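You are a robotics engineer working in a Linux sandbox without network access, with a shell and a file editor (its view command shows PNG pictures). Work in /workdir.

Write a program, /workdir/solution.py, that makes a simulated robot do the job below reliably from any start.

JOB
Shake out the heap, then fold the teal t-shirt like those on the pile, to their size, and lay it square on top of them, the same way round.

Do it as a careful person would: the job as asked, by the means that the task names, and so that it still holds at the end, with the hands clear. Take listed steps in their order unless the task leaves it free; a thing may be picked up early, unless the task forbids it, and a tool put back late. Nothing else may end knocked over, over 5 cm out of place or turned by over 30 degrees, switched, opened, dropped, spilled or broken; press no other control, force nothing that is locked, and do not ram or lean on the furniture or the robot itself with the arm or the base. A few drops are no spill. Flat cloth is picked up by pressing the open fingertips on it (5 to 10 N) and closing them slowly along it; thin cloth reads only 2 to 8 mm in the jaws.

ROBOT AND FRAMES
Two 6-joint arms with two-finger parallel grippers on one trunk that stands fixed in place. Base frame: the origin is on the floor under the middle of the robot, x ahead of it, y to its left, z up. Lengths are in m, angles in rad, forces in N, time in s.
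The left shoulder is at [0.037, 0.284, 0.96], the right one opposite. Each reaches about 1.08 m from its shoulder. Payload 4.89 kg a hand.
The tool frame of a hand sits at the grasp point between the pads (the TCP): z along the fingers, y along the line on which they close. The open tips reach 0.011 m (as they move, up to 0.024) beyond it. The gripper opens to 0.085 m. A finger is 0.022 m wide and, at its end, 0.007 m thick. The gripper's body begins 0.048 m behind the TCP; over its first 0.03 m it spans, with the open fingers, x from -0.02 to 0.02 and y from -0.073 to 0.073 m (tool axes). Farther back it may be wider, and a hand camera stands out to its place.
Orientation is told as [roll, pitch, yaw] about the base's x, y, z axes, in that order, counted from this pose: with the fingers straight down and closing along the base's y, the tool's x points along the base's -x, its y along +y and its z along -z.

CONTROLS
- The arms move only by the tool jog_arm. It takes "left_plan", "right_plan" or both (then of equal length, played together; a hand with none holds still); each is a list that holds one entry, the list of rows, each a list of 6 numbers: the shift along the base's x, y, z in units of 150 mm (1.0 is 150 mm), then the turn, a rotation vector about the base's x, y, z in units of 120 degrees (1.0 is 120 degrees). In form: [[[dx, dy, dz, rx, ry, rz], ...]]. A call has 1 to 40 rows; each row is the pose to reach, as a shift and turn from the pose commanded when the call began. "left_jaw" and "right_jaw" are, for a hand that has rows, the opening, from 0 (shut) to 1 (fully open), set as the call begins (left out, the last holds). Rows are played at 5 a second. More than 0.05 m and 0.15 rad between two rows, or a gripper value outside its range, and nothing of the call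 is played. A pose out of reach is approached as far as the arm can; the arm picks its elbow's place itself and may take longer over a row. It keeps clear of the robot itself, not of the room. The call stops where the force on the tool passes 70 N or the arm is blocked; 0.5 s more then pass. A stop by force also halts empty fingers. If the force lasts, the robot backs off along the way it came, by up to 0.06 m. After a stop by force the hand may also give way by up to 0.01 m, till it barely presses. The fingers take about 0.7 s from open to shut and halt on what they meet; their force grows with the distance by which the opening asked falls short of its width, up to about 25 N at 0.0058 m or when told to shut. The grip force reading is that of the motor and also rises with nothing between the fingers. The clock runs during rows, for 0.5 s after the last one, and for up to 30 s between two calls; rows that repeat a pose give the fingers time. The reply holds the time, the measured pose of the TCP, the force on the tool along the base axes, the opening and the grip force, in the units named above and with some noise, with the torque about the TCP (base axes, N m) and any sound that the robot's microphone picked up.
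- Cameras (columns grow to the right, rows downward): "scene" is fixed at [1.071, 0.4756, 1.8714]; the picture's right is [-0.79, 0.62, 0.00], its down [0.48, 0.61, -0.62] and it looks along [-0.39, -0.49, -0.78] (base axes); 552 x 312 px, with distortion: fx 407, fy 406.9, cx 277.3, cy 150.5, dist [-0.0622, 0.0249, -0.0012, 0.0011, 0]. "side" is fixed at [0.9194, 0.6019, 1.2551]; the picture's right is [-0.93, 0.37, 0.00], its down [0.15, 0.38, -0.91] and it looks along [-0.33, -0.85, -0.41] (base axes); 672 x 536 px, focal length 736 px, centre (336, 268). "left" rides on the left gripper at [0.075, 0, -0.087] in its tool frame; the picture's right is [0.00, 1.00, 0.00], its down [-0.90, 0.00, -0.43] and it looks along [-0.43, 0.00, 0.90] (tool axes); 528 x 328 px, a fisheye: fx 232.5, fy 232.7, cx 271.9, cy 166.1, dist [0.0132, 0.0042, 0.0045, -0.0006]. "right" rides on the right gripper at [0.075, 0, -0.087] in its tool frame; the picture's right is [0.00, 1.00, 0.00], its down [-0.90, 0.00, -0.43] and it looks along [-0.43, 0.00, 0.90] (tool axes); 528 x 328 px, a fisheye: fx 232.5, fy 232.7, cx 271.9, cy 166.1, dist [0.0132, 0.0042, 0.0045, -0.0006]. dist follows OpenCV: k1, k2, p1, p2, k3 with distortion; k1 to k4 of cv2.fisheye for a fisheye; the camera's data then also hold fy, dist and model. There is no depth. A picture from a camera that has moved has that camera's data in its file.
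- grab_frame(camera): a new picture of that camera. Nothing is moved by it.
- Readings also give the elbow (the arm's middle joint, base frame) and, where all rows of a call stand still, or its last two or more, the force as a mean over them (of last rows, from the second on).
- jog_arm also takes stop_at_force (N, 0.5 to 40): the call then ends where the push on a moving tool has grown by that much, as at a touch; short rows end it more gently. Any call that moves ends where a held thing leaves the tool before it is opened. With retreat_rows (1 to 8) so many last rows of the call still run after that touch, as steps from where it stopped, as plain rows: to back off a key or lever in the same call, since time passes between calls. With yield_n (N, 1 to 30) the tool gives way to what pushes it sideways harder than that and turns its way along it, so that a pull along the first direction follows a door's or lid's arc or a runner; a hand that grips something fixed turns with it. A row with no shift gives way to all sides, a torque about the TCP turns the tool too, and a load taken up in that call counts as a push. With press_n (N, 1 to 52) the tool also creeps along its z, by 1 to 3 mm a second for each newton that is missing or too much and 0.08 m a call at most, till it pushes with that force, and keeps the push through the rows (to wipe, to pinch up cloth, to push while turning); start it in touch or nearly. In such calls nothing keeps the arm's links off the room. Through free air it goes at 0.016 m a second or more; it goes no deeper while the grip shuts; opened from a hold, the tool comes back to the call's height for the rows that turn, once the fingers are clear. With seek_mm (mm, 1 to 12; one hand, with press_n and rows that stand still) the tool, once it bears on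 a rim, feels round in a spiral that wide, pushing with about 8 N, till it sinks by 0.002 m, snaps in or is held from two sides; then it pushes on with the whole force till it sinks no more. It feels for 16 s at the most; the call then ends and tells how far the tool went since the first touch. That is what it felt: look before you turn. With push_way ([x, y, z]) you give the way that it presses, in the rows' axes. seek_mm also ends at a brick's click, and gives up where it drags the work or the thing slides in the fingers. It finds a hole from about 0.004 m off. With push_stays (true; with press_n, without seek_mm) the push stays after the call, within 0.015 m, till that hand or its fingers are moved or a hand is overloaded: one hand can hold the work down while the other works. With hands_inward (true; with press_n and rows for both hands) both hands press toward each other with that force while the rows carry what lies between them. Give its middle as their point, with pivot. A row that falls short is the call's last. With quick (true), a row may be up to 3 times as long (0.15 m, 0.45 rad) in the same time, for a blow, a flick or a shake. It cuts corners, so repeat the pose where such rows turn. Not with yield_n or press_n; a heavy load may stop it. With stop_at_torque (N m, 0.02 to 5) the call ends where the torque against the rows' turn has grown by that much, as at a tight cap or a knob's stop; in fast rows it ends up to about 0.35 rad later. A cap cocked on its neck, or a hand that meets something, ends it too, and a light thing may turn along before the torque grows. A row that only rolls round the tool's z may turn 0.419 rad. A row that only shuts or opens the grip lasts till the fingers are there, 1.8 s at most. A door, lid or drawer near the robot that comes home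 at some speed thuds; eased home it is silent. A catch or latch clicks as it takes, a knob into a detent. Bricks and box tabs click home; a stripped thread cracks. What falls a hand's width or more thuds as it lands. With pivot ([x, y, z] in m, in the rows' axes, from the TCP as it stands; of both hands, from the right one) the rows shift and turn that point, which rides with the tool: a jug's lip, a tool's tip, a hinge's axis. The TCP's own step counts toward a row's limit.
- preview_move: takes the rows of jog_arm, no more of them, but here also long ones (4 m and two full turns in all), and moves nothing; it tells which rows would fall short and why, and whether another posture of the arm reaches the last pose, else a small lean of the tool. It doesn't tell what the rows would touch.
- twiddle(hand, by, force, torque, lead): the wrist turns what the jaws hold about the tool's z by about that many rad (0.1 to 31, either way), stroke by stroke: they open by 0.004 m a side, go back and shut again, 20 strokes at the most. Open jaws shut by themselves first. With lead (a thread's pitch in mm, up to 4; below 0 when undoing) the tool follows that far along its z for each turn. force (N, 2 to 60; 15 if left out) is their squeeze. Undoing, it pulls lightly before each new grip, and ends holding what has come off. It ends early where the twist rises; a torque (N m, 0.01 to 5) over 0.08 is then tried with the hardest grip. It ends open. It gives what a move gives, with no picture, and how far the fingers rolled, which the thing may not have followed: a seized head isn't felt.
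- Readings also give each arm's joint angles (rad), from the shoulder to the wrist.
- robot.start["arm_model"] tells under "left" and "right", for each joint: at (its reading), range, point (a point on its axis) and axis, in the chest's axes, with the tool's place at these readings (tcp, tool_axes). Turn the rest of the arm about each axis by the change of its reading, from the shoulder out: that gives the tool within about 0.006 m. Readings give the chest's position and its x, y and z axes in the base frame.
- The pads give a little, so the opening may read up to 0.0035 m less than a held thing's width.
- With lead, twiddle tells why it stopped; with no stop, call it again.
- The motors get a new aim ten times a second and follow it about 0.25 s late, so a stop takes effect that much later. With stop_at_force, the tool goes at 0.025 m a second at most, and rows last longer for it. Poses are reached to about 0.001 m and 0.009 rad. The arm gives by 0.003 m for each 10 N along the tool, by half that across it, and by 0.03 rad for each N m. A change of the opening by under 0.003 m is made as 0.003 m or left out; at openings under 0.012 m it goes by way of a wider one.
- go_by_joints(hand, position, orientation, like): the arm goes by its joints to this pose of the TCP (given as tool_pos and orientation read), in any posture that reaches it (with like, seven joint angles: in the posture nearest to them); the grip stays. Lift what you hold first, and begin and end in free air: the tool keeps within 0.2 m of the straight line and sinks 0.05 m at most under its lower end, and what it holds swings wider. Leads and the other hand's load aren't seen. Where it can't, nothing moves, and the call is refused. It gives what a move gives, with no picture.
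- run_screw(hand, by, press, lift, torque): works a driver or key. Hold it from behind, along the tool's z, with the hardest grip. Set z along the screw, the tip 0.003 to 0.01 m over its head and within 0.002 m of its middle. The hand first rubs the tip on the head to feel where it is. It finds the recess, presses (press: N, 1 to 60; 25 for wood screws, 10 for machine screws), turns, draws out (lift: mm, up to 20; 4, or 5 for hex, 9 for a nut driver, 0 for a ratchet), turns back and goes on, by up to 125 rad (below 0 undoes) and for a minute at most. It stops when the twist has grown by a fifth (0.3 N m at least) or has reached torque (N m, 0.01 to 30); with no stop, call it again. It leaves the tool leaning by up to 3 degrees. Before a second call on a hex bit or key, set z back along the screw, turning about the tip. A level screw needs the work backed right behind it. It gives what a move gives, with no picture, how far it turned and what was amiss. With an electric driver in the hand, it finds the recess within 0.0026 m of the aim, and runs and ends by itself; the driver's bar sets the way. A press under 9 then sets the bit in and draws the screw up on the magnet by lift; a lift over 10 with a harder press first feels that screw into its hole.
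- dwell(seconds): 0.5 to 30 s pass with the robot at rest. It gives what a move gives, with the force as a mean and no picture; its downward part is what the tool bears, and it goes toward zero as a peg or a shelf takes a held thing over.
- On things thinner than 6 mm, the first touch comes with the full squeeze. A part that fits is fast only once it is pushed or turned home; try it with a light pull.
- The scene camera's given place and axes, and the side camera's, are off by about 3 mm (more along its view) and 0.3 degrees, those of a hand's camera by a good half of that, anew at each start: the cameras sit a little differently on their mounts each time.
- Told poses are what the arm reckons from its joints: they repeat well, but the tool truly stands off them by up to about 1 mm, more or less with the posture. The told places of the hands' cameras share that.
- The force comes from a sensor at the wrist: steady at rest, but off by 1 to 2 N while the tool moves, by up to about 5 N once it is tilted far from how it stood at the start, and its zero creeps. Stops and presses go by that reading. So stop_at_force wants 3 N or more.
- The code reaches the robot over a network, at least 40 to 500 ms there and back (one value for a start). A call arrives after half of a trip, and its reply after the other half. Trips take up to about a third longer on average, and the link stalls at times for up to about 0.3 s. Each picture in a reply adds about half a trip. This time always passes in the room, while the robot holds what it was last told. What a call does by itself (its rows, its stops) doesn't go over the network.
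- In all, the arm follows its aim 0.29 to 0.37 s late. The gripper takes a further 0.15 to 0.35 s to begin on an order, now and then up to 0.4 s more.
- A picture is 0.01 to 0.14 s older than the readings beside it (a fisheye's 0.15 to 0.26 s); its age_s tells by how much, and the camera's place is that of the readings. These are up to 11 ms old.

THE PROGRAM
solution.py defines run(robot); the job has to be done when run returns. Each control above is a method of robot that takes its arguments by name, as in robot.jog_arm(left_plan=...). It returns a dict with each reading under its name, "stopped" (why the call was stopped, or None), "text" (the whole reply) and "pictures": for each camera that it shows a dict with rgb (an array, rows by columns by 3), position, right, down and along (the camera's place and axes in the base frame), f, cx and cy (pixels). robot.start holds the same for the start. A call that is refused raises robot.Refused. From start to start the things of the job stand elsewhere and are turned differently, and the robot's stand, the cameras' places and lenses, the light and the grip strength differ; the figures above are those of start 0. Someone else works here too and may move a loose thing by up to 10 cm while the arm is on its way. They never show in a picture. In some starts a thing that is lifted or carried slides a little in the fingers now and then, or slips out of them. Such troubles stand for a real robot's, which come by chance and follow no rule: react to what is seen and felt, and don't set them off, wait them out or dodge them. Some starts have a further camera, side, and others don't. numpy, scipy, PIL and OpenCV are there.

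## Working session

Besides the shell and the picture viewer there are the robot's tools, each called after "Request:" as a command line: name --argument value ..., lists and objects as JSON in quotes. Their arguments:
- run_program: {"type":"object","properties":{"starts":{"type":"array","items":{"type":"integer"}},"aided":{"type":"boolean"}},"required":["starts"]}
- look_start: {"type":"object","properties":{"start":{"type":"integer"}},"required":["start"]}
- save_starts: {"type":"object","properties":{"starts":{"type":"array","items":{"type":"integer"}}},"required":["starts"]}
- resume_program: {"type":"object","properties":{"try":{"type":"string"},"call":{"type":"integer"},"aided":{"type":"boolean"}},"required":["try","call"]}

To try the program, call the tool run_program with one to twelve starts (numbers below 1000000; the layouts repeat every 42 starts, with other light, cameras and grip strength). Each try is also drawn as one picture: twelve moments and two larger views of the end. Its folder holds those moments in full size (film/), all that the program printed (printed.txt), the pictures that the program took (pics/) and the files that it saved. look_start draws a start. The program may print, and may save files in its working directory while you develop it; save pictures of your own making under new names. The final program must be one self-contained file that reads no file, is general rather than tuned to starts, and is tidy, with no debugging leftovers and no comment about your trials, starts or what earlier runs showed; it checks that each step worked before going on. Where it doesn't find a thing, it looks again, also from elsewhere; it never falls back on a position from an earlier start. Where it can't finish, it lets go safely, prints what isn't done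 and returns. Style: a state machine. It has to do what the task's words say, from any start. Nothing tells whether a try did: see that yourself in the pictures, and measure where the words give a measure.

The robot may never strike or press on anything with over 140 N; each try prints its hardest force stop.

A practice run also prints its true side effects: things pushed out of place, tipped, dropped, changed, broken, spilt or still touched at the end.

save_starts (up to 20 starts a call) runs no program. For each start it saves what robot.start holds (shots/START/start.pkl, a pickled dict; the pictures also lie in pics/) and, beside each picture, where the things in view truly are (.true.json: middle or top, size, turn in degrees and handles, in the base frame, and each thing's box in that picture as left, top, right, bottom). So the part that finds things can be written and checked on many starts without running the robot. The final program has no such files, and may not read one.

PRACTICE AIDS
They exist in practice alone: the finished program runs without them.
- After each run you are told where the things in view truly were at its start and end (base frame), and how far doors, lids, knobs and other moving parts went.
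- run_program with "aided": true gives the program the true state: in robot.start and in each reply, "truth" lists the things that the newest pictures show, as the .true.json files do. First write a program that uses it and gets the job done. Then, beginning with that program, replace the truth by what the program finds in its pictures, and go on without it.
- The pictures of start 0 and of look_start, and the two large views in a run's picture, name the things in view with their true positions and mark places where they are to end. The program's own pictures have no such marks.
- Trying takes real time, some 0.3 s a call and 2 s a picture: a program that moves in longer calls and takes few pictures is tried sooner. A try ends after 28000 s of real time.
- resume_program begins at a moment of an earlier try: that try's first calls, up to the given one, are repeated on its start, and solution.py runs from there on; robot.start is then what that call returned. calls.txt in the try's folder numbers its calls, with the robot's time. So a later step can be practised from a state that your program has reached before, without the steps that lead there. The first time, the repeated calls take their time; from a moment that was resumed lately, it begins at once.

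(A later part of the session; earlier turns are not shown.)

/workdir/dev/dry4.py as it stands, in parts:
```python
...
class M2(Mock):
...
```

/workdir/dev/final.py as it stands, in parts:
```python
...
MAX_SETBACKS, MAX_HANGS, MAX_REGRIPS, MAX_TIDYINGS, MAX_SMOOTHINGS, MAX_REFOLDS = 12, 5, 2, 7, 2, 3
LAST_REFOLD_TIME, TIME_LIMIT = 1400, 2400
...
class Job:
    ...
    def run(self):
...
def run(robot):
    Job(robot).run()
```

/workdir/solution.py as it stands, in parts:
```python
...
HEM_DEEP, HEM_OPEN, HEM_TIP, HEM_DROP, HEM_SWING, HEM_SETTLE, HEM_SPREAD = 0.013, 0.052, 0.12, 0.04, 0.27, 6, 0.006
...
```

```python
            self.move({"left": path, "right": watch}, {"right": 0.06}, step=0.04, hold=1)
            line = Outline([View(self.rig.picture("right"), self.table + 0.005)])
            if line.found and area(line.mask & (GRID[..., 0] < self.edge)) < 0.002:
                return line
        raise Setback("the shirt does not come to lie behind the hand")

    def hang(self, aims):
        """Lifts the shirt by both hands in front of the table, draws it out toward the aims and shakes it."""
        rig = self.rig
        line, span = rig.tip["left"] - rig.tip["right"], aims["left"] - aims["right"]
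        centre, share = (aims["left"] + aims["right"]) / 2, min(1, (np.linalg.norm(line) - 0.005) / np.linalg.norm(span))
        yaws = {h: np.clip(heading(-rig.R[h][:2, 0]) + swing(line[:2], span[:2]), -2.2, 2.2) for h in HANDS}
        self.move({h: [self.shifted(h, [-0.02, 0, 0.12]), (centre + SIDE[h] * share * span / 2, upright(yaws[h]))]
                   for h in HANDS})
        if share < 0.98:
            taut = not rig.move({h: [(aims[h], None)] for h in HANDS}, step=0.004, stop_at_force=3)
            self.check()
            if taut:
                self.move({h: [self.shifted(h, -SIDE[h] * 0.006 * unit(span))] for h in HANDS})
        self.shake([-0.12, 0, 0])

    def fold_over(self, feet, toward, flaps, end_height, pitch):
        """Carries each held flap over its foot on the crease and lets it fall on the other side."""
        goals = {}
        for h, foot in feet.items():
            flap, tilted = flaps[h], lean(-toward, pitch) @ self.rig.R[h]
            goals[h] = [(self.above(foot - 0.55 * flap * toward, 0.66 * flap + 0.01), None),
                        (self.above(foot, 0.84 * flap + 0.008), None),
                        (self.above(foot + 0.55 * flap * toward, 0.6 * flap + 0.015), tilted),
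                        (self.above(foot + (flap - 0.4 * end_height) * toward, end_height), tilted)]
        self.move(goals, step=0.033)
        self.let_go(list(feet))

    def laying_turn(self, hanging, pitch, tip):
        """The right hand's turn over the pile, pitched toward the collar and rolled clear of the wall; its roll."""
        collar = self.pile.collar
        for roll in np.arange(0, 0.9, 0.03):
            R = lean(collar, pitch) @ lean(-across(collar), roll) @ hanging
            if self.rig.arm["right"].joints(tip, R[:, 2])[1][:, 1].min() > WALL_SIDE:
                break
        return R, roll

    # Looking

    def viewpoint(self, x, y):
        return self.above([x, y], 0.46), lean([1, 0], 0.15) @ upright()

    def pictures(self, places):
        goals = {h: [self.risen(h), self.viewpoint(*xy)] for h, xy in places.items()}
        self.move(goals, {h: 0.06 for h in places}, hold=1)
        return [self.rig.picture(h) for h in places]

    def look(self, height=0.005):
        """The shirt's outline, from the usual place or else from others."""
        for x, y in ((0.70, self.middle), (0.78, -0.17), (0.78, 0.3), (0.6, 0.05)):
            pictures = self.pictures({h: (x, y + SIDE[h] * 0.145) for h in HANDS})
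            views = [View(picture, self.table + height) for picture in pictures]
            self.edge = self.edge or table_edge(views)
            self.shirt = Outline(views)
            if self.shirt.found and self.edge:
                pile = largest(views[1].others(self.edge) & (GRID[..., 1] < 0.05))
                if area(pile) > 0.003:
                    self.obstacle = GRID[pile]
                return self.shirt
        raise GiveUp("the teal shirt is nowhere to be seen on the table")

    def look_at_folds(self, height, ahead):
        shirt = self.look(height)
        return Block(shirt, shirt.long_axis(ahead))

    def find_pile(self):
        """Looks at the pile from straight above: where it was last seen, or else all over the table."""
        height = (self.pile_top or self.table + 0.04) - 0.005
        places = [self.pile.centre] if self.pile else []
        for place in places + [(0.86, -0.3), (1.0, -0.3), (0.86, 0.0), (0.86, 0.3)]:
            for _ in range(3):
                hand = "right" if place[1] < 0.1 else "left"
                picture, = self.pictures({hand: (place[0] - 0.1, max(place[1], -0.33))})
                pile = Pile(View(picture, height), self.edge)
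                if not pile.found:
                    break
                if pile.whole and np.linalg.norm(pile.centre - place) < 0.05:
                    self.pile = pile
                    return
                place = pile.centre
        raise GiveUp("the pile is nowhere to be seen")

    def watch_pile(self):
        """Looks with the free hand whether the pile still lies where it was seen."""
        known = self.pile
        picture, = self.pictures({"left": (0.62, known.centre[1] + 0.36)})
        pile = Pile(View(picture, self.pile_top - 0.005), self.edge)
        if pile.found and abs(pile.length - known.length) < 0.025 and abs(pile.width - known.width) < 0.025:
            collar = pile.collar * np.sign(pile.collar @ known.collar)
            if np.linalg.norm(pile.centre - known.centre) > 0.02 or abs(swing(collar, known.collar)) > 0.12:
                known.shift_to(pile.centre, collar)

    # Planning

    def first_crease(self, near, far):
        """Where to fold the near side of a shirt that lies flat; None if it is not flat enough."""
        collar = near.collar()
        if collar is None or near.sense == far.sense:
            return None
        axis = collar - (near.hem + far.hem) / 2
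        out = unit(across(axis) * np.sign(axis[1]))
        flat = (min(near.side, far.side) > 0.228 and np.linalg.norm(axis) > 0.4 and out[0] < -0.9
                and (near.hem - far.hem) @ out > 0.272
                and min((near.armpit - collar) @ out, (collar - far.armpit) @ out) > 0.143)
        return (out, collar @ out + (self.pile.width - SPREADING) / 2, False) if flat else None

    def second_crease(self, flank):
        """Where to fold the open side of a shirt whose other side is folded in well; None if it is not."""
        collar = flank.collar()
        if collar is None:
            return None
        inward, first, length = self.shirt.straight_edge(np.array([np.sign(collar[0] - flank.armpit[0]), 0.0]))
        neck, armpit, hem = (first - point @ inward for point in (collar, flank.armpit, flank.hem))
        size, width = np.ptp(self.shirt.cells @ across(inward)), self.pile.width - SPREADING
        good = (length > 0.33 and 0.41 < size < 0.47 and flank.side > 0.228 and abs(neck - width / 2) < 0.018
                and armpit - neck > 0.143 and hem - width > 0.025)
        return (-inward, np.clip(2 * neck, width - 0.001, width + 0.005) - first, True) if good else None

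    def next_tip(self):
        """The tip to shake the shirt by, a sleeve if one shows and not where it was last held; None if out of reach."""
        shirt = self.shirt
        allowed = (shirt.points[:, 0] > self.edge + 0.002) & (shirt.distances(self.rig.arm["left"].base[:2]) < 0.99)
        allowed &= [np.linalg.norm(self.gap_to_pile(point)) > 0.045 for point in shirt.points]
        if not allowed.any() or shirt.centre[1] < self.middle - 0.27:
            return None
        wishes = [shirt.distances(place) > 0.1 for place in self.released]
        if self.shaken and self.flank:
            wishes.append(shirt.distances(self.flank.tip) < 0.03)
        for wish in wishes:
            if (allowed & wish).any():
                allowed &= wish
        # Each further time another side of the shirt is favoured, so that the same lay does not come back.
        origin = shirt.centre + 0.015 * min(self.stringings, 6) * way(2.4 * self.stringings)
        tip, out = shirt.tip(origin, allowed)
        return tip if self.shaken else tip - 0.012 * (1 + self.setbacks) * out, out

    def next_tugs(self, laid):
        """First the fold is drawn flat, then the corner that is most out of place, then the creases."""
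        if self.tidyings >= MAX_TIDYINGS or math.isinf(laid.crease):
            return []
        if self.tidyings == 0:
            return [laid.corner_tug(-1, side, self.block.width, 0.014) for side in (1, -1)]
        tugs = [laid.corner_tug(end, side, self.block.width) for end in (1, -1) for side in (1, -1)]
        tug = max(tugs, key=lambda tug: np.linalg.norm(tug[1]))
        length = np.linalg.norm(tug[1])
        if laid.crease > 0.085 and self.smoothings < MAX_SMOOTHINGS and length < 0.015:
            self.smoothings += 1
            return laid.crease_tugs()
        return [tug] if length > 0.01 else []

    # States

    def survey(self):
        """Finds the heap and the pile, and feels how high the table and the pile are."""
        heap = self.look(0.01)
        self.table = self.feel("left", (self.edge + 0.1, heap.cells[:, 1].max() + 0.15), 0.05)
        self.find_pile()
        self.pile_top = self.feel("right", self.pile.centre, 0.08)
        self.edge = None            # to be seen anew at the height that was felt
        return self.inspect

    def inspect(self):
        """Decides from the shirt's outline what it needs next."""
        if self.rig.last["t"] > TIME_LIMIT:
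            raise GiveUp("the shirt would not come to lie flat in time")
        shirt = self.look()
        flanks = [flank for flank in shirt.flanks() if flank.misfit < 3]
        self.flank = flanks[0] if flanks else None
        if not self.shaken:
            return self.string_out
        flanks = sorted((f for f in flanks if f.misfit < 1.85 and f.side > 0.208), key=lambda f: f.armpit[0])
        if flanks and area(shirt.emblem) < 1e-4:
            self.crease = self.first_crease(*flanks[:2]) if len(flanks) > 1 else self.second_crease(flanks[0])
            if self.crease and self.side_grips(flanks[0]):
                self.flank = flanks[0]
                return self.fold_side
        for flank in flanks:
            if shirt.area > 0.078 and self.hangs < MAX_HANGS and self.side_grips(flank):
                self.flank = flank
                self.hangs += 1 if flank.side > 0.232 and len(flanks) > 1 else 1.5
                return self.hang_by_side
        return self.string_out

    def string_out(self):
        """Shakes the shirt by one tip after another, till it trails a far corner."""
        self.hangs, self.collar_left = 0, False
        tip = self.next_tip()
        if tip is None:
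            return self.fetch
        self.stringings += 1
        for enough in (0.398, 0.38, 0.35, 0.3):
            grip = self.corner_grip("left", *tip)
            if not grip:
                raise Setback("the shirt's tip is out of reach")
            thickness, settle = (0.005, 3) if self.shaken else (0.02, 6)
            self.pinch({"left": grip}, thickness=thickness, park=["right"], settle=settle)
            line = self.lay_line()
            hand = self.rig.tip["left"][:2]
            tip = line.tip(hand, (line.points[:, 1] < hand[1] - 0.08) & (line.points[:, 0] > self.edge + 0.01))
            self.free_end = self.corner_grip("right", *tip)
            if self.free_end and np.linalg.norm(tip[0] - hand) > enough:
                return self.spread
            self.let_go(["left"])
        raise Setback("the shirt stays bunched")

    def fetch(self):
        """Brings the shirt from the right of the table to the place of work."""
        shirt = self.shirt
        tip = shirt.tip(shirt.centre + [0, -2.0], shirt.points[:, 0] > self.edge + 0.015)[0]
        xy = (shirt.centre + tip) / 2
        R = self.rig.arm["right"].pinch_turn(self.above(xy, 0), [0, 1])
        if R is None:
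            raise GiveUp("the shirt lies out of reach")
        on_pile = np.linalg.norm(self.pile.cells - xy, axis=1).min() < 0.03
        self.pinch({"right": (xy, R)}, 0.05, 0.03 + on_pile * self.pile_height, park=["left"], settle=8, force=4)
        return self.put_down

    def spread(self):
        """Holds the shirt by two opposite corners and drags it onto the table, which bares a sleeve."""
        rig = self.rig
        self.pinch({"right": self.free_end})
        reach = min(0.53, np.linalg.norm(rig.tip["left"] - rig.tip["right"]) + 0.06)
        self.hang({h: self.above([self.edge - 0.1, self.middle + 0.04 + SIDE[h] * reach / 2], 0.36) for h in HANDS})
        self.move({h: [(self.above([self.edge + x, rig.tip[h][1]], height), None)
                       for x, height in ((-0.08, 0.1), (0.33, 0.05), (0.36, 0.025))] for h in HANDS})
        self.let_go(HANDS)
        return self.inspect

    def hang_by_side(self):
        """Shakes the shirt by one side and drags it flat onto the table, that side first, which turns it over."""
        rig = self.rig
        sleeve_hand, grips, spot = self.side_grips(self.flank)
        hem_hand = HANDS[sleeve_hand == "left"]
        self.collar_left = sleeve_hand == "left"
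        off = {sleeve_hand: spot[0] - 0.026, hem_hand: HEM_CORNER[0] - 0.013}
        aside = {sleeve_hand: 0.212 - spot[1], hem_hand: 0.21}
        self.pinch(grips)
        self.hang({h: self.above([self.edge - 0.1, self.middle + SIDE[h] * aside[h]], 0.2 + off[h]) for h in HANDS})
        y = {h: rig.tip[h][1] for h in HANDS}
        centre = min(self.edge + 0.25, *(rig.arm[h].farthest(y[h], self.table + 0.05) - off[h] for h in HANDS))
        goals = {}
        for h in HANDS:
            end = rig.arm[h].skimming(self.above([centre + off[h], y[h]], 0.015), rig.R[h])
            end[0] -= lifted_by(end[2] - self.table)
            goals[h] = [(self.above([self.edge - 0.24 + off[h], y[h]], 0.09), None),
                        (end + [-0.07, 0, 0.015], None), (end, None)]
        self.move(goals)
        self.let_go(HANDS)
        return self.inspect

    def fold_side(self):
        """Folds one side in; the near side is first drawn to the table's edge, to bring the far one within reach."""
        out, crease, last = self.crease
        sleeve_hand, grips, _ = self.side_grips(self.flank)
        flaps = {h: max(0.038, grips[h][0] @ out - crease - (0.014 if h == sleeve_hand else 0.008)) for h in HANDS}
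        feet = {h: grips[h][0] - flaps[h] * out for h in HANDS}
        self.pinch(grips)
        if out[0] < 0:
            along = self.shirt.cells @ across(-out)
            shift = self.middle - (along.min() + along.max()) / 2
            feet = {h: np.array([self.edge + 0.03, feet[h] @ across(-out) + shift]) for h in HANDS}
            out = np.array([-1.0, 0])
            self.move({h: [self.shifted(h, [-0.01, 0, 0.018]), (self.above(feet[h] + flaps[h] * out, 0.02), None)]
                       for h in HANDS}, step=0.035)
        self.fold_over(feet, -out, flaps, 0.032, 0.5)
        if not last:
            return self.inspect
        self.block = strip = self.look_at_folds(0.008, np.array([0, SIDE[sleeve_hand]]))
        if not -0.022 < strip.width - self.pile.width < 0.016 or strip.bulge > 0.02 or strip.length < 0.4:
            raise Setback("the side folds are uneven")
        self.regrips = 0
        return self.fold_in_half

    def fold_in_half(self):
        """Lays the hem up to the collar."""
        strip = self.block
        near, far = sorted((1, -1), key=lambda side: side * strip.aside[0])
        crease = strip.front - self.pile.length - 0.008
        grips, feet, flaps = {}, {}, {}
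        for hand, side, tilt in (("left", far, 0.0), ("right", near, 0.5)):
            rim = strip.left if side > 0 else strip.right
            along = strip.back_at(rim - 0.03 * side) + HEM_DEPTH + 0.004 * self.regrips
            off = strip.side_at(along + 0.008, side) - 0.022 * side
            grips[hand] = strip.at(along, off), lean([1, 0], tilt) @ lean(strip.ahead, 0.12) @ upright()
            feet[hand], flaps[hand] = strip.at(crease, rim - 0.016 * side), crease - along - 0.01
        self.pinch(grips, HEM_OPENING + 0.008 * self.regrips, 0.008, settle=6, force=8)
        if self.regrip(HEM_HOLDING, 0.008):
            return self.fold_in_half
        self.fold_over(feet, strip.ahead, flaps, 0.04, 0.27)
        self.move({h: [self.shifted(h, [0, 0, 0.04]), self.shifted(h, [0, SIDE[h] * 0.09, 0.11])] for h in HANDS})
        self.block = packet = self.look_at_folds(0.015, strip.ahead)
        if (abs(packet.length - self.pile.length) > 0.025 or abs(packet.width - self.pile.width) > 0.02
                or packet.bulge > 0.018):
            raise Setback("the last fold is uneven")
        self.regrips = 0
        return self.place

    def place(self):
        """Lifts the packet by its fold and draws it onto the pile collar first, which turns it front up."""
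        packet = self.block
        self.move({"left": [self.parked("left")]})
        self.find_pile()
        pile, arm = self.pile, self.rig.arm["right"]
        for pitch in (0.9, 0.8, 0.65):
            roll = self.laying_turn(upright(), pitch, self.above(pile.centre - 0.14 * pile.collar, self.pile_height))[1]
            if roll < 0.2:
                break
        off = np.mean(packet.sides[:3])
        xy = packet.at(packet.back_at(off) + FOLD_DEPTH + 0.003 * self.regrips, off)
        square = lean(packet.aside, 0.6 * roll) @ upright(heading(packet.aside * np.sign(packet.aside[0])))
        self.pinch({"right": (xy, lean(packet.ahead, 0.12) @ square)}, FOLD_OPENING + 0.006 * self.regrips, 0.012,
                   settle=8, force=9)
        if self.regrip(FOLD_HOLDING, 0.015):
            return self.place
        hanging = packet.length - 0.028 - 0.008 * self.regrips

        def pose(back, height, tilt):
            """The hand so far back from where the collar is to lie, and so high over the pile."""
            aim = pile.centre + (packet.length / 2 + 0.02 - back) * pile.collar + 0.02 * roll * across(pile.collar)
            tip = self.above(aim, self.pile_height + height)
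            return tip, self.laying_turn(turn(UP, swing(-packet.ahead, pile.collar)) @ square, tilt, tip)[0]

        for start in np.linspace(-0.03, 0.06, 10):
            tip = pose(start, hanging, 0)[0]
            if tip[0] <= arm.farthest(tip[1], tip[2]):
                break
        lift = [(self.above(xy + share * hanging * packet.ahead, height), None)
                for share, height in ((0.15, 0.4 * hanging), (0.5, 0.8 * hanging), (0.75, hanging + 0.05))]
        self.move({"right": lift + [pose(start, hanging + 0.06, 0.3)]}, step=0.035)
        self.watch_pile()
        self.move({"right": [pose(start, hanging + 0.005, 0.3), pose(0.3 * hanging, 0.77 * hanging, 0.6 * pitch),
                             pose(0.65 * hanging, 0.45 * hanging, 0.8 * pitch), pose(hanging, 0.025, pitch)]},
                  step=0.025, hold=1)
        self.let_go(["right"], 0.03)
        self.move({"right": [pose(hanging + 0.04, 0.035, pitch), pose(hanging + 0.05, 0.13, pitch)],
                   "left": [self.parked("left")] * 2})
        self.tidyings = self.smoothings = 0
        return self.verify

    def verify(self):
        """Measures the shirt against the pile and decides whether it is done, needs tidying or folding anew."""
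        pile = self.pile
        picture, = self.pictures({"right": (pile.centre[0] - 0.08, max(pile.centre[1], -0.33))})
        view = View(picture, self.pile_top + 0.012)
        self.shirt = Outline([view])
        self.slid += pile.follow(View(picture, self.pile_top - 0.005), self.edge)
        if not self.shirt.found or np.linalg.norm(self.shirt.centre - pile.centre) > 0.1:
            raise Setback("the shirt is not on the pile")
        laid = Laid(view, self.shirt, pile)
        self.tugs = [(place, shift) for place, shift in self.next_tugs(laid)
                     if np.linalg.norm(self.slid) < PILE_SLIDE or shift @ self.slid < 0]
        if self.tugs:
            return self.tidy
        faults = " and ".join(laid.faults())
        if not faults:
            print(f"Done: the shirt is folded to {laid.own.length:.3f} x {laid.own.width:.3f} m on a pile of "
                  f"{pile.length:.3f} x {pile.width:.3f} m, within {laid.offset:.3f} m of its edges.")
            return None
        if self.refolds >= MAX_REFOLDS or self.rig.last["t"] > LAST_REFOLD_TIME:
            print(f"Not done: the shirt lies folded on the pile, but {faults}.")
            return None
        print(f"Folding the shirt anew, as {faults}.")
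        return self.take_off

    def tidy(self):
        """Presses shut fingertips on the shirt and draws them outward."""
        rig = self.rig
        self.tidyings += 1
        press = {"press_n": TUG_FORCE, "push_way": [0, 0, -1]}
        for place, shift in self.tugs:
            tip = self.above(place, self.pile_height + 0.016)
            R = rig.arm["right"].pinch_turn(tip, across(self.pile.collar))
            if R is None:
                continue
            self.move({"right": [self.risen("right", 0.12), (tip + 0.06 * UP, R)]}, {"right": 0}, hold=2)
            self.move({"right": [(tip, R)]}, step=0.025)
            rig.stand(["right"], 3, **press)
            rig.move({"right": [self.shifted("right", np.r_[shift, 0])]}, step=0.008, **press)
            self.move({"right": [self.shifted("right", 0.06 * UP)]})
        return self.verify

    def take_off(self):
        """Picks a badly laid shirt off the pile by its upper layers, to fold it anew."""
        R = self.rig.arm["right"].pinch_turn(self.above(self.shirt.centre, 0.05), self.pile.collar)
        if R is None:
            raise GiveUp("the shirt lies untidily on the pile, out of reach")
        self.refolds += 1
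        self.pinch({"right": (self.shirt.centre, R)}, thickness=self.pile_height + 0.016, force=4)
        return self.put_down

    def put_down(self):
        """Lays down whatever is still held, on the place of work, and opens the hands."""
        rig = self.rig
        self.held = {h for h in self.held if rig.width(h) >= HOLDING}
        if len(self.held) == 1:
            hand, = self.held
            other = HANDS[hand == "left"]
            start = np.array([self.edge + 0.2, self.middle - SIDE[hand] * 0.06])
            self.move({hand: [self.risen(hand, 0.5), (self.above(start, 0.5), upright()),
                              (self.above(start + [0, SIDE[hand] * 0.17], 0.06), None)],
                       other: [self.risen(other), self.parked(other), (None, None)]}, {other: 0.045})
        elif self.held:
            shift = self.edge + 0.3 - max(rig.tip[h][0] for h in HANDS)
            self.move({h: [self.risen(h), (self.above(rig.tip[h][:2] + [shift, 0], 0.05), None)] for h in HANDS})
        self.let_go(HANDS)
        return self.inspect if self.pile_top else self.survey

    def withdraw(self):
        """Leaves the job unfinished, with the shirt laid down and the hands clear."""
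        try:
            self.put_down()
            self.move({h: [self.risen(h, 0.2), self.parked(h)] for h in HANDS})
        except (Setback, self.rig.robot.Refused) as trouble:
            print(f"The hands could not be withdrawn: {trouble}.")
        return None

    def run(self):
        state = self.survey
        while state:
            try:
                state = state()
            except GiveUp as reason:
                print(f"Not done: the shirt is not folded neatly on the pile; {reason}.")
                state = self.withdraw
            except (Setback, self.rig.robot.Refused) as setback:
                self.rig.sync(HANDS)
                self.setbacks += 1
                if self.setbacks <= MAX_SETBACKS:
                    print(f"Setback in {state.__name__}: {setback}.")
                    state = self.put_down
                else:
                    print(f"Not done: the shirt is not folded neatly on the pile; too many setbacks ({setback}).")
                    state = self.withdraw


def run(robot):
    Job(robot).run()
```

```text
New file created successfully at /workdir/dev/final.py
```

```bash
cd /workdir; cat dev/dry4.py dev/mock.py; head -12 runs/015_start46/calls.txt | cut -c1-400; ls runs/015_start46; awk 'length>120{print FILENAME": "FNR" "length}' dev/final.py; python3 -m pyflakes dev/final.py 2>&1 | head
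```

```text
import sys,os,re; sys.path.insert(0,'/workdir/dev'); from mock import *
import cv2
os.makedirs('/tmp/dry',exist_ok=True); os.chdir('/tmp/dry')
src=open('/workdir/solution.py').read()
ns={}; exec(src,ns); L=lambda f:pickle.load(open(glob.glob('/workdir/runs/'+f+'*')[0],'rb'))
def mask(f): return ns['Outline']([ns['View'](L(f),0.745)]).mask
M={'heap':mask('007_start1/snap_001'),'diag':mask('008_start1/snap_009'),'fold1':mask('007_start3/snap_012'),'fold2':mask('007_start3/snap_014')}
G=ns['GRID']; M['half']=M['fold2']&(G[...,1]<0.15)
def poly(P):
    m=np.zeros(G.shape[:2],'u1'); cv2.fillPoly(m,[np.int32([[(y+.66)/.002,(x-.5)/.002] for x,y in P])],1); return m>0
half=[(0,.014),(.03,.01),(.052,0),(.14,.04),(.247,.098),(.203,.185),(.168,.177),(.15,.43)]
full=half+[(-a,b) for a,b in half[::-1]]
T=lambda xc:poly([(xc+a,0.12-0.215+b) for a,b in full])
M['flat']=T(0.85); M['near']=T(0.715)&(G[...,0]>0.622); M['fold2']=M['near']&(G[...,0]<0.81); M['half']=M['fold2']&(G[...,1]<0.125)
cam0=L('007_start1/snap_001')
u,v=np.meshgrid(np.arange(528.),np.arange(328.)); a=(u-cam0['cx'])/cam0['f']; b=(v-cam0['cy'])/cam0['fy']; r=np.hypot(a,b)+1e-9; t=r.copy()
for _ in range(5): t=r/np.polyval([*cam0['dist'][::-1],1],t*t)
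RAY=np.dstack([a/r*np.sin(t),b/r*np.sin(t),np.cos(t)])
class M2(Mock):
    def jog_arm(s,**a):
        r=super().jog_arm(**a)
        for h in ('left','right'):
            s.cur[h+'_contact_force']=[0,0,0]
            if 'press_n' in a and h+'_plan' in a:
                p=s.cur[h+'_tool_pos']; R=Rot.from_euler('xyz',s.cur[h+'_orientation']).as_matrix()@ns['DOWN']
                p[2]=(0.782 if np.linalg.norm(np.array(p[:2])-s.pile[:2])<0.12 else 0.741)-0.024*R[2,2]; s.cur[h+'_contact_force']=[0,0,5]
        return dict(s.cur)
    def grab_frame(s,camera):
        if camera=='side': return dict(pictures={camera:{}})
        fr=sys._getframe(1); names=[]
        while fr:
            names.append(fr.f_code.co_name)
            if fr.f_code.co_name=='run' and 'state' in fr.f_locals: job=fr.f_locals['self']
            fr=fr.f_back
        if 'inspect' in names: key=['heap','diag','flat','near'][min(3,s.ins//2)]; s.ins+=1
        else: key='fold2' if 'fold_side' in names else 'half' if {'fold_in_half','place'}&set(names) else 'line' if 'string_out' in names else 'end' if 'verify' in names else 'heap'
        R=Rot.from_euler('xyz',s.cur[camera+'_orientation']).as_matrix()@ns['DOWN']; pos=np.array(s.cur[camera+'_tool_pos'])+R@[0.075,0,-0.087]
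        ax=R@np.array([[0,1,0],[-0.902,0,-0.431],[-0.431,0,0.902]]).T; d=RAY@ax.T
        def hit(z): return pos[:2]+d[...,:2]*((z-pos[2])/np.minimum(d[...,2],-1e-3))[...,None]
        im=np.full((328,528,3),200,'u1'); P=hit(0.743); im[P[...,0]<0.6]=(150,60,20)
        m=poly([(.84,job.middle),(.76,job.middle+.2),(.81,job.middle+.44),(.88,job.middle+.2)]) if key=='line' else M.get(key)
        if m is not None:
            y=P[...,1] if key in('heap','line') else 0.12+s.flip*(P[...,1]-job.middle)
            im[cv2.remap(m.astype('u1'),((y+.66)/.002).astype('f4'),((P[...,0]-.5)/.002).astype('f4'),0)>0]=(50,140,140)
        dd=ns['way'](math.radians(s.pile[2])); Q=hit(0.777)-s.pile[:2]; al,of=Q@dd,Q@ns['across'](dd); box=(abs(al)<0.108)&(abs(of)<0.09)
        im[box]=(50,140,140) if key=='end' else (200,100,30); im[box&(abs(np.hypot(al-0.105,of)-0.05)<0.003)]//=2
        return dict(pictures={camera:dict(cam0,rgb=im,position=pos,right=ax[:,0],down=ax[:,1],along=ax[:,2])})
cases=[(0,1,(.825,-.406,20)),(1,-1,(.825,-.406,20)),(2,-1,(.98,-.30,23)),(7,1,(.98,-.34,-9)),(4,-1,(.742,-.305,35)),(9,1,(.82,-.297,-29))]
for start,flip,pile in [cases[int(k)] for k in sys.argv[1:]] or cases:
    ns={}; exec(src,ns); ns['TIME_LIMIT']=300; m=M2(ns,start,None); m.flip=flip; m.pile=np.array(pile,float); m.ins=0
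    print('=====',start,flip,pile,flush=True); ns['run'](m); sys.stdout.flush()
    os.system('grep -E "^(STATE|SETBACK)" log.txt | cut -c1-40 | sed "s/STATE //;s/\\.[0-9]*$//" | tr "\\n" ";"; grep -A12 Traceback log.txt; echo')
"""kinematic dry run: checks row limits, reach, wall and arm-arm clearance; replays stored pictures"""
import pickle,glob,sys,os,numpy as np,math
from scipy.spatial.transform import Rotation as Rot
def segdist(a,b,c,d):
    t=np.linspace(0,1,12)[:,None]; return np.linalg.norm((a+(b-a)*t)[:,None]-(c+(d-c)*t)[None],axis=-1).min()
class Mock:
    class Refused(Exception): pass
    def __init__(s,ns,start,pics):
        s.ns=ns; s.start=pickle.load(open(f'/workdir/shots/{start}/start.pkl','rb')); s.cur=dict(s.start); s.pics=pics; s.n=0
        s.arm={h:ns['Arm'](h,s.start) for h in ('left','right')}
    def body(s,h,p,R):
        tip=p+0.024*R[:,2]; sp,J=s.arm[h].joints(tip,R[:,2]); cam=p+R@[0.075,0,-0.087]
        return sp,J,[(J[0],J[1],0.045),(J[1],J[2],0.05),(J[2],J[3],0.05),(J[3],p-0.11*R[:,2],0.045),(p+R@[0,0.05,-0.06],p+R@[0,-0.05,-0.06],0.02),(p-0.06*R[:,2],tip,0.02),(cam,p-0.12*R[:,2],0.02)]
    def jog_arm(s,**a):
        D=np.diag([-1.,1,-1]); st={}; s.n+=1
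        for h in ('left','right'):
            p=np.array(s.cur[h+'_tool_pos']); R=Rot.from_euler('xyz',s.cur[h+'_orientation']).as_matrix()@D; st[h]=[(p,R)]
            for r in a.get(h+'_plan',[[]])[0]: st[h].append((p+0.15*np.array(r[:3]),Rot.from_rotvec(np.array(r[3:])*2*math.pi/3).as_matrix()@R))
            k=3 if a.get('quick') else 1
            for (p0,R0),(p1,R1) in zip(st[h],st[h][1:]):
                if np.linalg.norm(p1-p0)>0.05*k or Rot.from_matrix(R1@R0.T).magnitude()>0.15*k: print('REFUSED',s.n,h,np.linalg.norm(p1-p0),Rot.from_matrix(R1@R0.T).magnitude())
            if h+'_jaw' in a: s.cur[h+'_grip_width']=max(0.004,a[h+'_jaw']*0.085)
        n=max(map(len,st.values())); assert n<=41; sp=wall=gap=9; tw=0
        for i in range(n):
            B={h:s.body(h,*v[min(i,len(v)-1)]) for h,v in st.items()}
            sp=min(sp,B['left'][0],B['right'][0]); wall=min(wall,B['right'][1][:,1].min())
            gap=min(gap,min(segdist(a_,b,c,d)-r-q for a_,b,r in B['left'][2] for c,d,q in B['right'][2]))
            for h,v in st.items():
                R=v[min(i,len(v)-1)][1]; l=B[h][1][3]-B[h][1][2]; tw=max(tw,abs(math.atan2(R[:,1]@l,-R[:,0]@l)))
        if sp<0.005 or wall<-0.51 or gap<0.03 or tw>2.8: print(f'call {s.n} t={s.cur["t"]:.0f} spare {sp:.3f} wall {wall:.3f} gap {gap:.3f} twist {tw:.2f}',*[np.round(v[-1][0],2) for v in st.values()])
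        for h,v in st.items(): s.cur[h+'_tool_pos']=list(v[-1][0]); s.cur[h+'_orientation']=list(Rot.from_matrix(v[-1][1]@D).as_euler('xyz'))
        s.cur['t']+=0.2*(n-1)+0.8
        return dict(s.cur)
    def grab_frame(s,camera):
        pic,truth=s.pics(camera,s); return dict(pictures={camera:pic},truth=truth)
1 2.7 s jog_arm
2 3.0 s grab_frame
3 3.3 s grab_frame
4 6.1 s jog_arm
5 9.3 s jog_arm
6 12.5 s jog_arm
7 15.7 s jog_arm
8 17.0 s jog_arm
9 19.2 s jog_arm
10 19.4 s grab_frame
11 22.2 s jog_arm
12 25.4 s jog_arm
calls.txt
film
film.png
log.txt
pics
printed.txt
snap_001_left_survey.pkl
snap_002_right_survey.pkl
snap_003_right_survey.pkl
snap_004_left_inspect.pkl
snap_005_right_inspect.pkl
snap_006_right_string_out.pkl
snap_007_left_inspect.pkl
snap_008_right_inspect.pkl
snap_009_left_inspect.pkl
snap_010_right_inspect.pkl
snap_011_right_string_out.pkl
snap_012_left_inspect.pkl
snap_013_right_inspect.pkl
snap_014_left_inspect.pkl
snap_015_right_inspect.pkl
snap_016_left_inspect.pkl
snap_017_right_inspect.pkl
snap_018_left_fold_side.pkl
snap_019_right_fold_side.pkl
snap_020_left_fold_in_half.pkl
snap_021_right_fold_in_half.pkl
snap_022_right_place.pkl
snap_023_left_place.pkl
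snap_024_side_over.pkl
snap_025_side_laid.pkl
snap_026_right_verify.pkl
snap_027_side_end.pkl
snap_028_right_verify.pkl
snap_029_side_end.pkl
snap_030_right_verify.pkl
snap_031_side_end.pkl
snap_032_right_verify.pkl
snap_033_side_end.pkl
snap_034_right_verify.pkl
snap_035_side_end.pkl
solution.py
dev/final.py: 731 121
python3.13: No module named pyflakes
```

```bash
cd /workdir; python3 - <<'E'
s=open('dev/final.py').read()
s=s.replace("""        centre, share = (aims["left"] + aims["right"]) / 2, min(1, (np.linalg.norm(line) - 0.005) / np.linalg.norm(span))
""","""        centre = (aims["left"] + aims["right"]) / 2
        share = min(1, (np.linalg.norm(line) - 0.005) / np.linalg.norm(span))
""")
s=s.replace("return tip if self.shaken else tip - 0.012 * (1 + self.setbacks) * out, out","""inset = 0 if self.shaken else 0.012 * (1 + self.setbacks)
        return tip - inset * out, out""")
open('dev/final.py','w').write(s)
E
cp solution.py dev/sol_015.py
cat > dev/dry5.py <<'E'
exec(open('/workdir/dev/dry4.py').read().split('cases=')[0].replace("/workdir/solution.py","/workdir/dev/sol_015.py"))
cases=[(0,1,(.825,-.406,20)),(1,-1,(.825,-.406,20)),(2,-1,(.98,-.30,23)),(7,1,(.98,-.34,-9)),(4,-1,(.742,-.305,35)),(9,1,(.82,-.297,-29))]
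class M3(M2):
    def jog_arm(s,**a): s.calls.append(a); return super().jog_arm(**a)
start,flip,pile=cases[int(sys.argv[1])]; C=[]
for f in ('sol_015','final'):
    ns={}; exec(open(f'/workdir/dev/{f}.py').read(),ns); ns.update(TIME_LIMIT=300,HEM_DEEP=0.018,HEM_OPEN=0.06,MAX_REFOLDS=1); m=M3(ns,start,None); m.flip=flip; m.pile=np.array(pile,float); m.ins=0; m.calls=[]
    ns['SIDECAM']=False
    try: ns['Job'](m).run()
    except ns['GiveUp'] as e: print('giveup',e)
    C.append(m.calls)
print(len(C[0]),len(C[1]))
k=0
for i,(a,b) in enumerate(zip(*C)):
    if a.keys()!=b.keys() or any(np.shape(a[k])!=np.shape(b[k]) for k in a): d='shape'
    else: d=max(np.abs(np.array(a[k],float)-np.array(b[k],float)).max() for k in a)
    if d=='shape' or d>0.004: print(i,d if d=='shape' else round(d,3),end='; '); k+=1
    if k>8: break
print()
E
for i in 0 1 2 3 4 5; do python3 dev/dry5.py $i > /tmp/d$i.txt 2>&1 & done; wait; tail -n 12 /tmp/d?.txt | cut -c1-220
```

```text
==> /tmp/d0.txt <==
call 1 t=0 spare 0.031 wall -0.515 gap 0.150 twist 0.39 [0.7  0.26 1.23] [ 0.7  -0.02  1.23]
giveup time ran out
call 1 t=0 spare 0.031 wall -0.515 gap 0.150 twist 0.39 [0.7  0.26 1.23] [ 0.7  -0.02  1.23]
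Folding the shirt anew, as its size is not the pile's and its front is not in the middle on top.
Not done: the shirt lies folded on the pile, but its size is not the pile's and its front is not in the middle on top.
138 217
15 0.124; 89 0.004; 90 0.005; 96 0.005; 102 0.005; 108 0.005; 114 0.005; 120 0.005; 

==> /tmp/d1.txt <==
call 48 t=117 spare 0.023 wall -0.361 gap 0.029 twist 0.47 [ 0.78 -0.07  0.77] [ 0.63 -0.07  0.77]
giveup time ran out
call 48 t=117 spare 0.023 wall -0.361 gap 0.029 twist 0.47 [ 0.78 -0.07  0.77] [ 0.63 -0.07  0.77]
Folding the shirt anew, as its size is not the pile's and its front is not in the middle on top.
call 139 t=312 spare 0.023 wall -0.361 gap 0.029 twist 0.47 [ 0.78 -0.07  0.77] [ 0.63 -0.07  0.77]
Not done: the shirt lies folded on the pile, but its size is not the pile's and its front is not in the middle on top.
138 217
15 0.124; 89 0.004; 90 0.005; 96 0.005; 102 0.005; 108 0.005; 114 0.005; 120 0.005; 

==> /tmp/d2.txt <==
call 48 t=117 spare 0.028 wall -0.358 gap 0.029 twist 0.47 [ 0.78 -0.06  0.77] [ 0.63 -0.06  0.77]
giveup time ran out
call 48 t=117 spare 0.028 wall -0.358 gap 0.029 twist 0.47 [ 0.78 -0.06  0.77] [ 0.63 -0.06  0.77]
Folding the shirt anew, as its size is not the pile's and its front is not in the middle on top.
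call 139 t=310 spare 0.029 wall -0.357 gap 0.029 twist 0.46 [ 0.78 -0.06  0.77] [ 0.63 -0.06  0.77]
Not done: the shirt lies folded on the pile, but its front is not in the middle on top.
138 217
15 0.124; 87 0.01; 89 0.004; 94 0.005; 100 0.005; 106 0.005; 112 0.005; 118 0.005; 124 0.005; 

==> /tmp/d3.txt <==
call 48 t=118 spare 0.071 wall -0.370 gap 0.029 twist 0.78 [0.78 0.23 0.77] [0.63 0.23 0.77]
call 130 t=286 spare 0.013 wall -0.512 gap 0.205 twist 1.54 [0.62 0.35 1.15] [ 0.8  -0.07  0.83]
giveup time ran out
call 48 t=118 spare 0.071 wall -0.370 gap 0.029 twist 0.78 [0.78 0.23 0.77] [0.63 0.23 0.77]
Folding the shirt anew, as its size is not the pile's and its front is not in the middle on top.
call 130 t=286 spare 0.013 wall -0.512 gap 0.205 twist 1.54 [0.62 0.35 1.15] [ 0.8  -0.07  0.83]
call 139 t=310 spare 0.071 wall -0.370 gap 0.029 twist 0.78 [0.78 0.23 0.77] [0.63 0.23 0.77]
Not done: the shirt lies folded on the pile, but its front is not in the middle on top.
138 217
15 0.124; 89 0.012; 90 0.006; 93 0.012; 94 0.013; 96 0.006; 99 0.012; 100 0.013; 102 0.006; 

==> /tmp/d4.txt <==
call 48 t=116 spare 0.027 wall -0.355 gap 0.029 twist 0.46 [ 0.78 -0.05  0.77] [ 0.63 -0.05  0.77]
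giveup time ran out
call 48 t=116 spare 0.027 wall -0.355 gap 0.029 twist 0.46 [ 0.78 -0.05  0.77] [ 0.63 -0.05  0.77]
Folding the shirt anew, as its size is not the pile's and its front is not in the middle on top.
call 139 t=309 spare 0.028 wall -0.356 gap 0.029 twist 0.46 [ 0.78 -0.06  0.77] [ 0.63 -0.06  0.77]
Not done: the shirt lies folded on the pile, but its size is not the pile's and its front is not in the middle on top.
138 217
15 0.125; 87 0.01; 89 shape; 90 0.716; 91 0.006; 93 0.05; 95 shape; 96 0.716; 97 0.006; 

==> /tmp/d5.txt <==
call 47 t=117 spare 0.045 wall -0.339 gap 0.023 twist 0.84 [0.78 0.29 0.77] [0.63 0.29 0.77]
giveup time ran out
call 47 t=117 spare 0.045 wall -0.339 gap 0.023 twist 0.84 [0.78 0.29 0.77] [0.63 0.29 0.77]
Folding the shirt anew, as its size is not the pile's and its front is not in the middle on top.
call 138 t=308 spare 0.044 wall -0.338 gap 0.023 twist 0.84 [0.78 0.29 0.77] [0.63 0.3  0.77]
Not done: the shirt lies folded on the pile, but its size is not the pile's and its front is not in the middle on top.
137 216
14 0.115; 88 0.007; 89 0.007; 92 0.008; 95 0.007; 98 0.008; 101 0.007; 104 0.008; 107 0.007; 
```

```bash
cd /workdir; cp dev/final.py solution.py; cp dev/final.py dev/final_016.py; python3 -c "import solution"
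```

```text
(no output)
```

Request:
run_program --starts '[1009,1012,1016,1019,1022,1026,1029,1032,1036,1038,1043,1046]'

```text
start 1009: the program ran to its end; ended at 438 s after 204 calls; force stops 0; side effects: none; picture: runs/016_start1009/film.png
truly, at the start (base frame, m): teal t-shirt middle [0.778, -0.042, 0.77], its own corners (two of the hem, then the upper outer ends) [[0.849, -0.034, 0.742], [0.794, -0.041, 0.741], [0.742, 0.059, 0.741], [0.838, -0.118, 0.741]], the middle of its top edge [0.691, -0.016, 0.744], 20% lying open; folded orange t-shirt middle [0.819, -0.296, 0.771], turned -118.0 degrees; folded blue t-shirt middle [0.828, -0.293, 0.75], turned -121.0 degrees
truly, at the end (base frame, m): teal t-shirt middle [0.802, -0.296, 0.796], its own corners (two of the hem, then the upper outer ends) [[0.919, -0.32, 0.789], [0.854, -0.399, 0.795], [0.852, -0.274, 0.797], [0.803, -0.35, 0.796]], the middle of its top edge [0.895, -0.346, 0.791], 27% lying open
Done: the shirt is folded to 0.229 x 0.184 m on a pile of 0.223 x 0.190 m, within 0.004 m of its edges.

start 1012: the program ran to its end; ended at 444 s after 197 calls; force stops 0; side effects: none; picture: runs/016_start1012/film.png
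truly, at the start (base frame, m): teal t-shirt middle [0.796, -0.017, 0.77], its own corners (two of the hem, then the upper outer ends) [[0.725, -0.025, 0.742], [0.78, -0.018, 0.741], [0.832, -0.119, 0.741], [0.736, 0.058, 0.741]], the middle of its top edge [0.883, -0.044, 0.744], 20% lying open; folded orange t-shirt middle [0.861, -0.288, 0.771], turned -55.0 degrees; folded blue t-shirt middle [0.865, -0.282, 0.75], turned -58.0 degrees
truly, at the end (base frame, m): teal t-shirt middle [0.844, -0.296, 0.794], its own corners (two of the hem, then the upper outer ends) [[0.902, -0.199, 0.787], [0.941, -0.258, 0.79], [0.841, -0.24, 0.798], [0.879, -0.317, 0.797]], the middle of its top edge [0.942, -0.241, 0.785], 27% lying open
Done: the shirt is folded to 0.217 x 0.183 m on a pile of 0.220 x 0.185 m, within 0.009 m of its edges.

start 1016: the program ran to its end; ended at 389 s after 162 calls; force stops 0; side effects: none; picture: runs/016_start1016/film.png
truly, at the start (base frame, m): teal t-shirt middle [0.778, -0.042, 0.77], its own corners (two of the hem, then the upper outer ends) [[0.849, -0.034, 0.742], [0.794, -0.041, 0.741], [0.742, 0.059, 0.741], [0.838, -0.118, 0.741]], the middle of its top edge [0.691, -0.016, 0.744], 20% lying open; folded orange t-shirt middle [0.795, -0.299, 0.771], turned -76.0 degrees; folded blue t-shirt middle [0.805, -0.287, 0.75], turned -79.0 degrees
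truly, at the end (base frame, m): teal t-shirt middle [0.781, -0.305, 0.794], its own corners (two of the hem, then the upper outer ends) [[0.874, -0.226, 0.794], [0.885, -0.32, 0.784], [0.797, -0.237, 0.795], [0.814, -0.354, 0.792]], the middle of its top edge [0.888, -0.285, 0.784], 26% lying open
Done: the shirt is folded to 0.220 x 0.173 m on a pile of 0.219 x 0.184 m, within 0.002 m of its edges.

start 1019: the program ran to its end; ended at 275 s after 133 calls; force stops 0; side effects: none; picture: runs/016_start1019/film.png
truly, at the start (base frame, m): teal t-shirt middle [0.778, -0.043, 0.77], its own corners (two of the hem, then the upper outer ends) [[0.849, -0.035, 0.742], [0.794, -0.041, 0.741], [0.742, 0.059, 0.741], [0.838, -0.118, 0.741]], the middle of its top edge [0.691, -0.016, 0.744], 20% lying open; folded orange t-shirt middle [0.948, -0.3, 0.771], turned -87.0 degrees; folded blue t-shirt middle [0.959, -0.295, 0.75], turned -90.0 degrees
truly, at the end (base frame, m): teal t-shirt middle [0.931, -0.302, 0.795], its own corners (two of the hem, then the upper outer ends) [[1.043, -0.266, 0.79], [1.028, -0.325, 0.798], [0.949, -0.254, 0.795], [0.956, -0.36, 0.791]], the middle of its top edge [1.038, -0.281, 0.809], 25% lying open
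Done: the shirt is folded to 0.217 x 0.177 m on a pile of 0.222 x 0.186 m, within 0.007 m of its edges.

start 1022: the program ran to its end; ended at 327 s after 143 calls; force stops 0; side effects: none; picture: runs/016_start1022/film.png
truly, at the start (base frame, m): teal t-shirt middle [0.796, -0.017, 0.77], its own corners (two of the hem, then the upper outer ends) [[0.725, -0.025, 0.742], [0.78, -0.018, 0.741], [0.832, -0.119, 0.741], [0.736, 0.058, 0.741]], the middle of its top edge [0.883, -0.044, 0.744], 20% lying open
truly, at the end (base frame, m): teal t-shirt middle [0.935, -0.297, 0.795], its own corners (two of the hem, then the upper outer ends) [[1.012, -0.207, 0.787], [1.02, -0.318, 0.802], [0.942, -0.238, 0.802], [0.982, -0.343, 0.802]], the middle of its top edge [1.039, -0.29, 0.783], 27% lying open
Done: the shirt is folded to 0.219 x 0.182 m on a pile of 0.221 x 0.186 m, within 0.004 m of its edges.

start 1026: the program ran to its end; ended at 380 s after 167 calls; force stops 0; side effects: none; picture: runs/016_start1026/film.png
truly, at the start (base frame, m): teal t-shirt middle [0.796, -0.017, 0.77], its own corners (two of the hem, then the upper outer ends) [[0.725, -0.025, 0.742], [0.78, -0.019, 0.741], [0.832, -0.119, 0.741], [0.736, 0.058, 0.741]], the middle of its top edge [0.883, -0.044, 0.744], 20% lying open
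truly, at the end (base frame, m): teal t-shirt middle [0.839, -0.283, 0.794], its own corners (two of the hem, then the upper outer ends) [[0.951, -0.305, 0.784], [0.911, -0.353, 0.796], [0.887, -0.257, 0.796], [0.83, -0.34, 0.791]], the middle of its top edge [0.942, -0.327, 0.791], 27% lying open
Done: the shirt is folded to 0.217 x 0.183 m on a pile of 0.220 x 0.186 m, within 0.007 m of its edges.

start 1029: the program ran to its end; ended at 317 s after 142 calls; force stops 0; side effects: none; picture: runs/016_start1029/film.png
truly, at the start (base frame, m): teal t-shirt middle [0.778, -0.042, 0.77], its own corners (two of the hem, then the upper outer ends) [[0.849, -0.034, 0.742], [0.794, -0.041, 0.741], [0.742, 0.059, 0.741], [0.838, -0.118, 0.741]], the middle of its top edge [0.691, -0.016, 0.744], 20% lying open; folded orange t-shirt middle [0.807, -0.34, 0.771], turned -90.0 degrees; folded blue t-shirt middle [0.817, -0.337, 0.75], turned -93.0 degrees
truly, at the end (base frame, m): teal t-shirt middle [0.791, -0.339, 0.796], its own corners (two of the hem, then the upper outer ends) [[0.898, -0.315, 0.791], [0.902, -0.363, 0.804], [0.808, -0.279, 0.797], [0.827, -0.382, 0.792]], the middle of its top edge [0.902, -0.345, 0.81], 25% lying open
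Done: the shirt is folded to 0.224 x 0.174 m on a pile of 0.220 x 0.186 m, within 0.007 m of its edges.

start 1032: the program ran to its end; ended at 280 s after 118 calls; force stops 0; side effects: none; picture: runs/016_start1032/film.png
truly, at the start (base frame, m): teal t-shirt middle [0.778, -0.042, 0.77], its own corners (two of the hem, then the upper outer ends) [[0.849, -0.034, 0.742], [0.794, -0.041, 0.741], [0.742, 0.059, 0.741], [0.838, -0.118, 0.741]], the middle of its top edge [0.691, -0.016, 0.744], 20% lying open
truly, at the end (base frame, m): teal t-shirt middle [0.811, -0.298, 0.796], its own corners (two of the hem, then the upper outer ends) [[0.918, -0.275, 0.796], [0.891, -0.366, 0.789], [0.845, -0.257, 0.799], [0.825, -0.353, 0.794]], the middle of its top edge [0.922, -0.307, 0.787], 27% lying open
Done: the shirt is folded to 0.226 x 0.179 m on a pile of 0.222 x 0.186 m, within 0.004 m of its edges.

start 1036: the program ran to its end; ended at 338 s after 156 calls; force stops 0; side effects: none; picture: runs/016_start1036/film.png
truly, at the start (base frame, m): teal t-shirt middle [0.796, -0.017, 0.77], its own corners (two of the hem, then the upper outer ends) [[0.725, -0.025, 0.742], [0.78, -0.019, 0.741], [0.832, -0.119, 0.741], [0.736, 0.058, 0.741]], the middle of its top edge [0.883, -0.044, 0.744], 20% lying open
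truly, at the end (base frame, m): teal t-shirt middle [0.906, -0.316, 0.795], its own corners (two of the hem, then the upper outer ends) [[0.999, -0.262, 0.787], [1.012, -0.332, 0.793], [0.927, -0.275, 0.798], [0.948, -0.37, 0.803]], the middle of its top edge [1.011, -0.299, 0.784], 26% lying open
Done: the shirt is folded to 0.217 x 0.178 m on a pile of 0.221 x 0.187 m, within 0.006 m of its edges.

start 1038: the program ran to its end; ended at 379 s after 157 calls; force stops 0; side effects: none; picture: runs/016_start1038/film.png
truly, at the start (base frame, m): teal t-shirt middle [0.796, -0.017, 0.77], its own corners (two of the hem, then the upper outer ends) [[0.725, -0.025, 0.742], [0.78, -0.018, 0.741], [0.832, -0.119, 0.741], [0.736, 0.058, 0.741]], the middle of its top edge [0.883, -0.044, 0.744], 20% lying open
truly, at the end (base frame, m): teal t-shirt middle [0.952, -0.372, 0.794], its own corners (two of the hem, then the upper outer ends) [[1.028, -0.296, 0.795], [1.061, -0.354, 0.793], [0.955, -0.318, 0.793], [1.003, -0.407, 0.795]], the middle of its top edge [1.055, -0.333, 0.784], 27% lying open
Done: the shirt is folded to 0.224 x 0.181 m on a pile of 0.220 x 0.186 m, within 0.008 m of its edges.

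start 1043: the program ran to its end; ended at 369 s after 139 calls; force stops 0; side effects: none; picture: runs/016_start1043/film.png
truly, at the start (base frame, m): teal t-shirt middle [0.796, -0.017, 0.77], its own corners (two of the hem, then the upper outer ends) [[0.725, -0.025, 0.742], [0.78, -0.018, 0.741], [0.832, -0.119, 0.741], [0.736, 0.058, 0.741]], the middle of its top edge [0.883, -0.044, 0.744], 20% lying open; folded orange t-shirt middle [0.907, -0.305, 0.771], turned -59.0 degrees; folded blue t-shirt middle [0.912, -0.3, 0.75], turned -62.0 degrees
truly, at the end (base frame, m): teal t-shirt middle [0.89, -0.318, 0.796], its own corners (two of the hem, then the upper outer ends) [[0.946, -0.231, 0.791], [0.989, -0.295, 0.789], [0.879, -0.283, 0.79], [0.954, -0.347, 0.8]], the middle of its top edge [0.994, -0.28, 0.783], 26% lying open
Done: the shirt is folded to 0.227 x 0.175 m on a pile of 0.224 x 0.188 m, within 0.010 m of its edges.

start 1046: the program ran to its end; ended at 764 s after 346 calls; force stops 0; side effects: none; picture: runs/016_start1046/film.png
truly, at the start (base frame, m): teal t-shirt middle [0.796, -0.017, 0.77], its own corners (two of the hem, then the upper outer ends) [[0.725, -0.025, 0.742], [0.78, -0.018, 0.741], [0.832, -0.119, 0.741], [0.736, 0.058, 0.741]], the middle of its top edge [0.883, -0.044, 0.744], 20% lying open; folded orange t-shirt middle [0.75, -0.392, 0.771], turned -90.0 degrees; folded blue t-shirt middle [0.76, -0.39, 0.75], turned -93.0 degrees
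truly, at the end (base frame, m): teal t-shirt middle [0.74, -0.392, 0.796], its own corners (two of the hem, then the upper outer ends) [[0.85, -0.373, 0.783], [0.836, -0.427, 0.795], [0.769, -0.345, 0.8], [0.756, -0.445, 0.791]], the middle of its top edge [0.843, -0.392, 0.789], 26% lying open
Setback in string_out: the shirt left the fingers.
Folding the shirt anew, as it is not square and its front is not in the middle on top.
Done: the shirt is folded to 0.225 x 0.178 m on a pile of 0.218 x 0.186 m, within 0.007 m of its edges.
```

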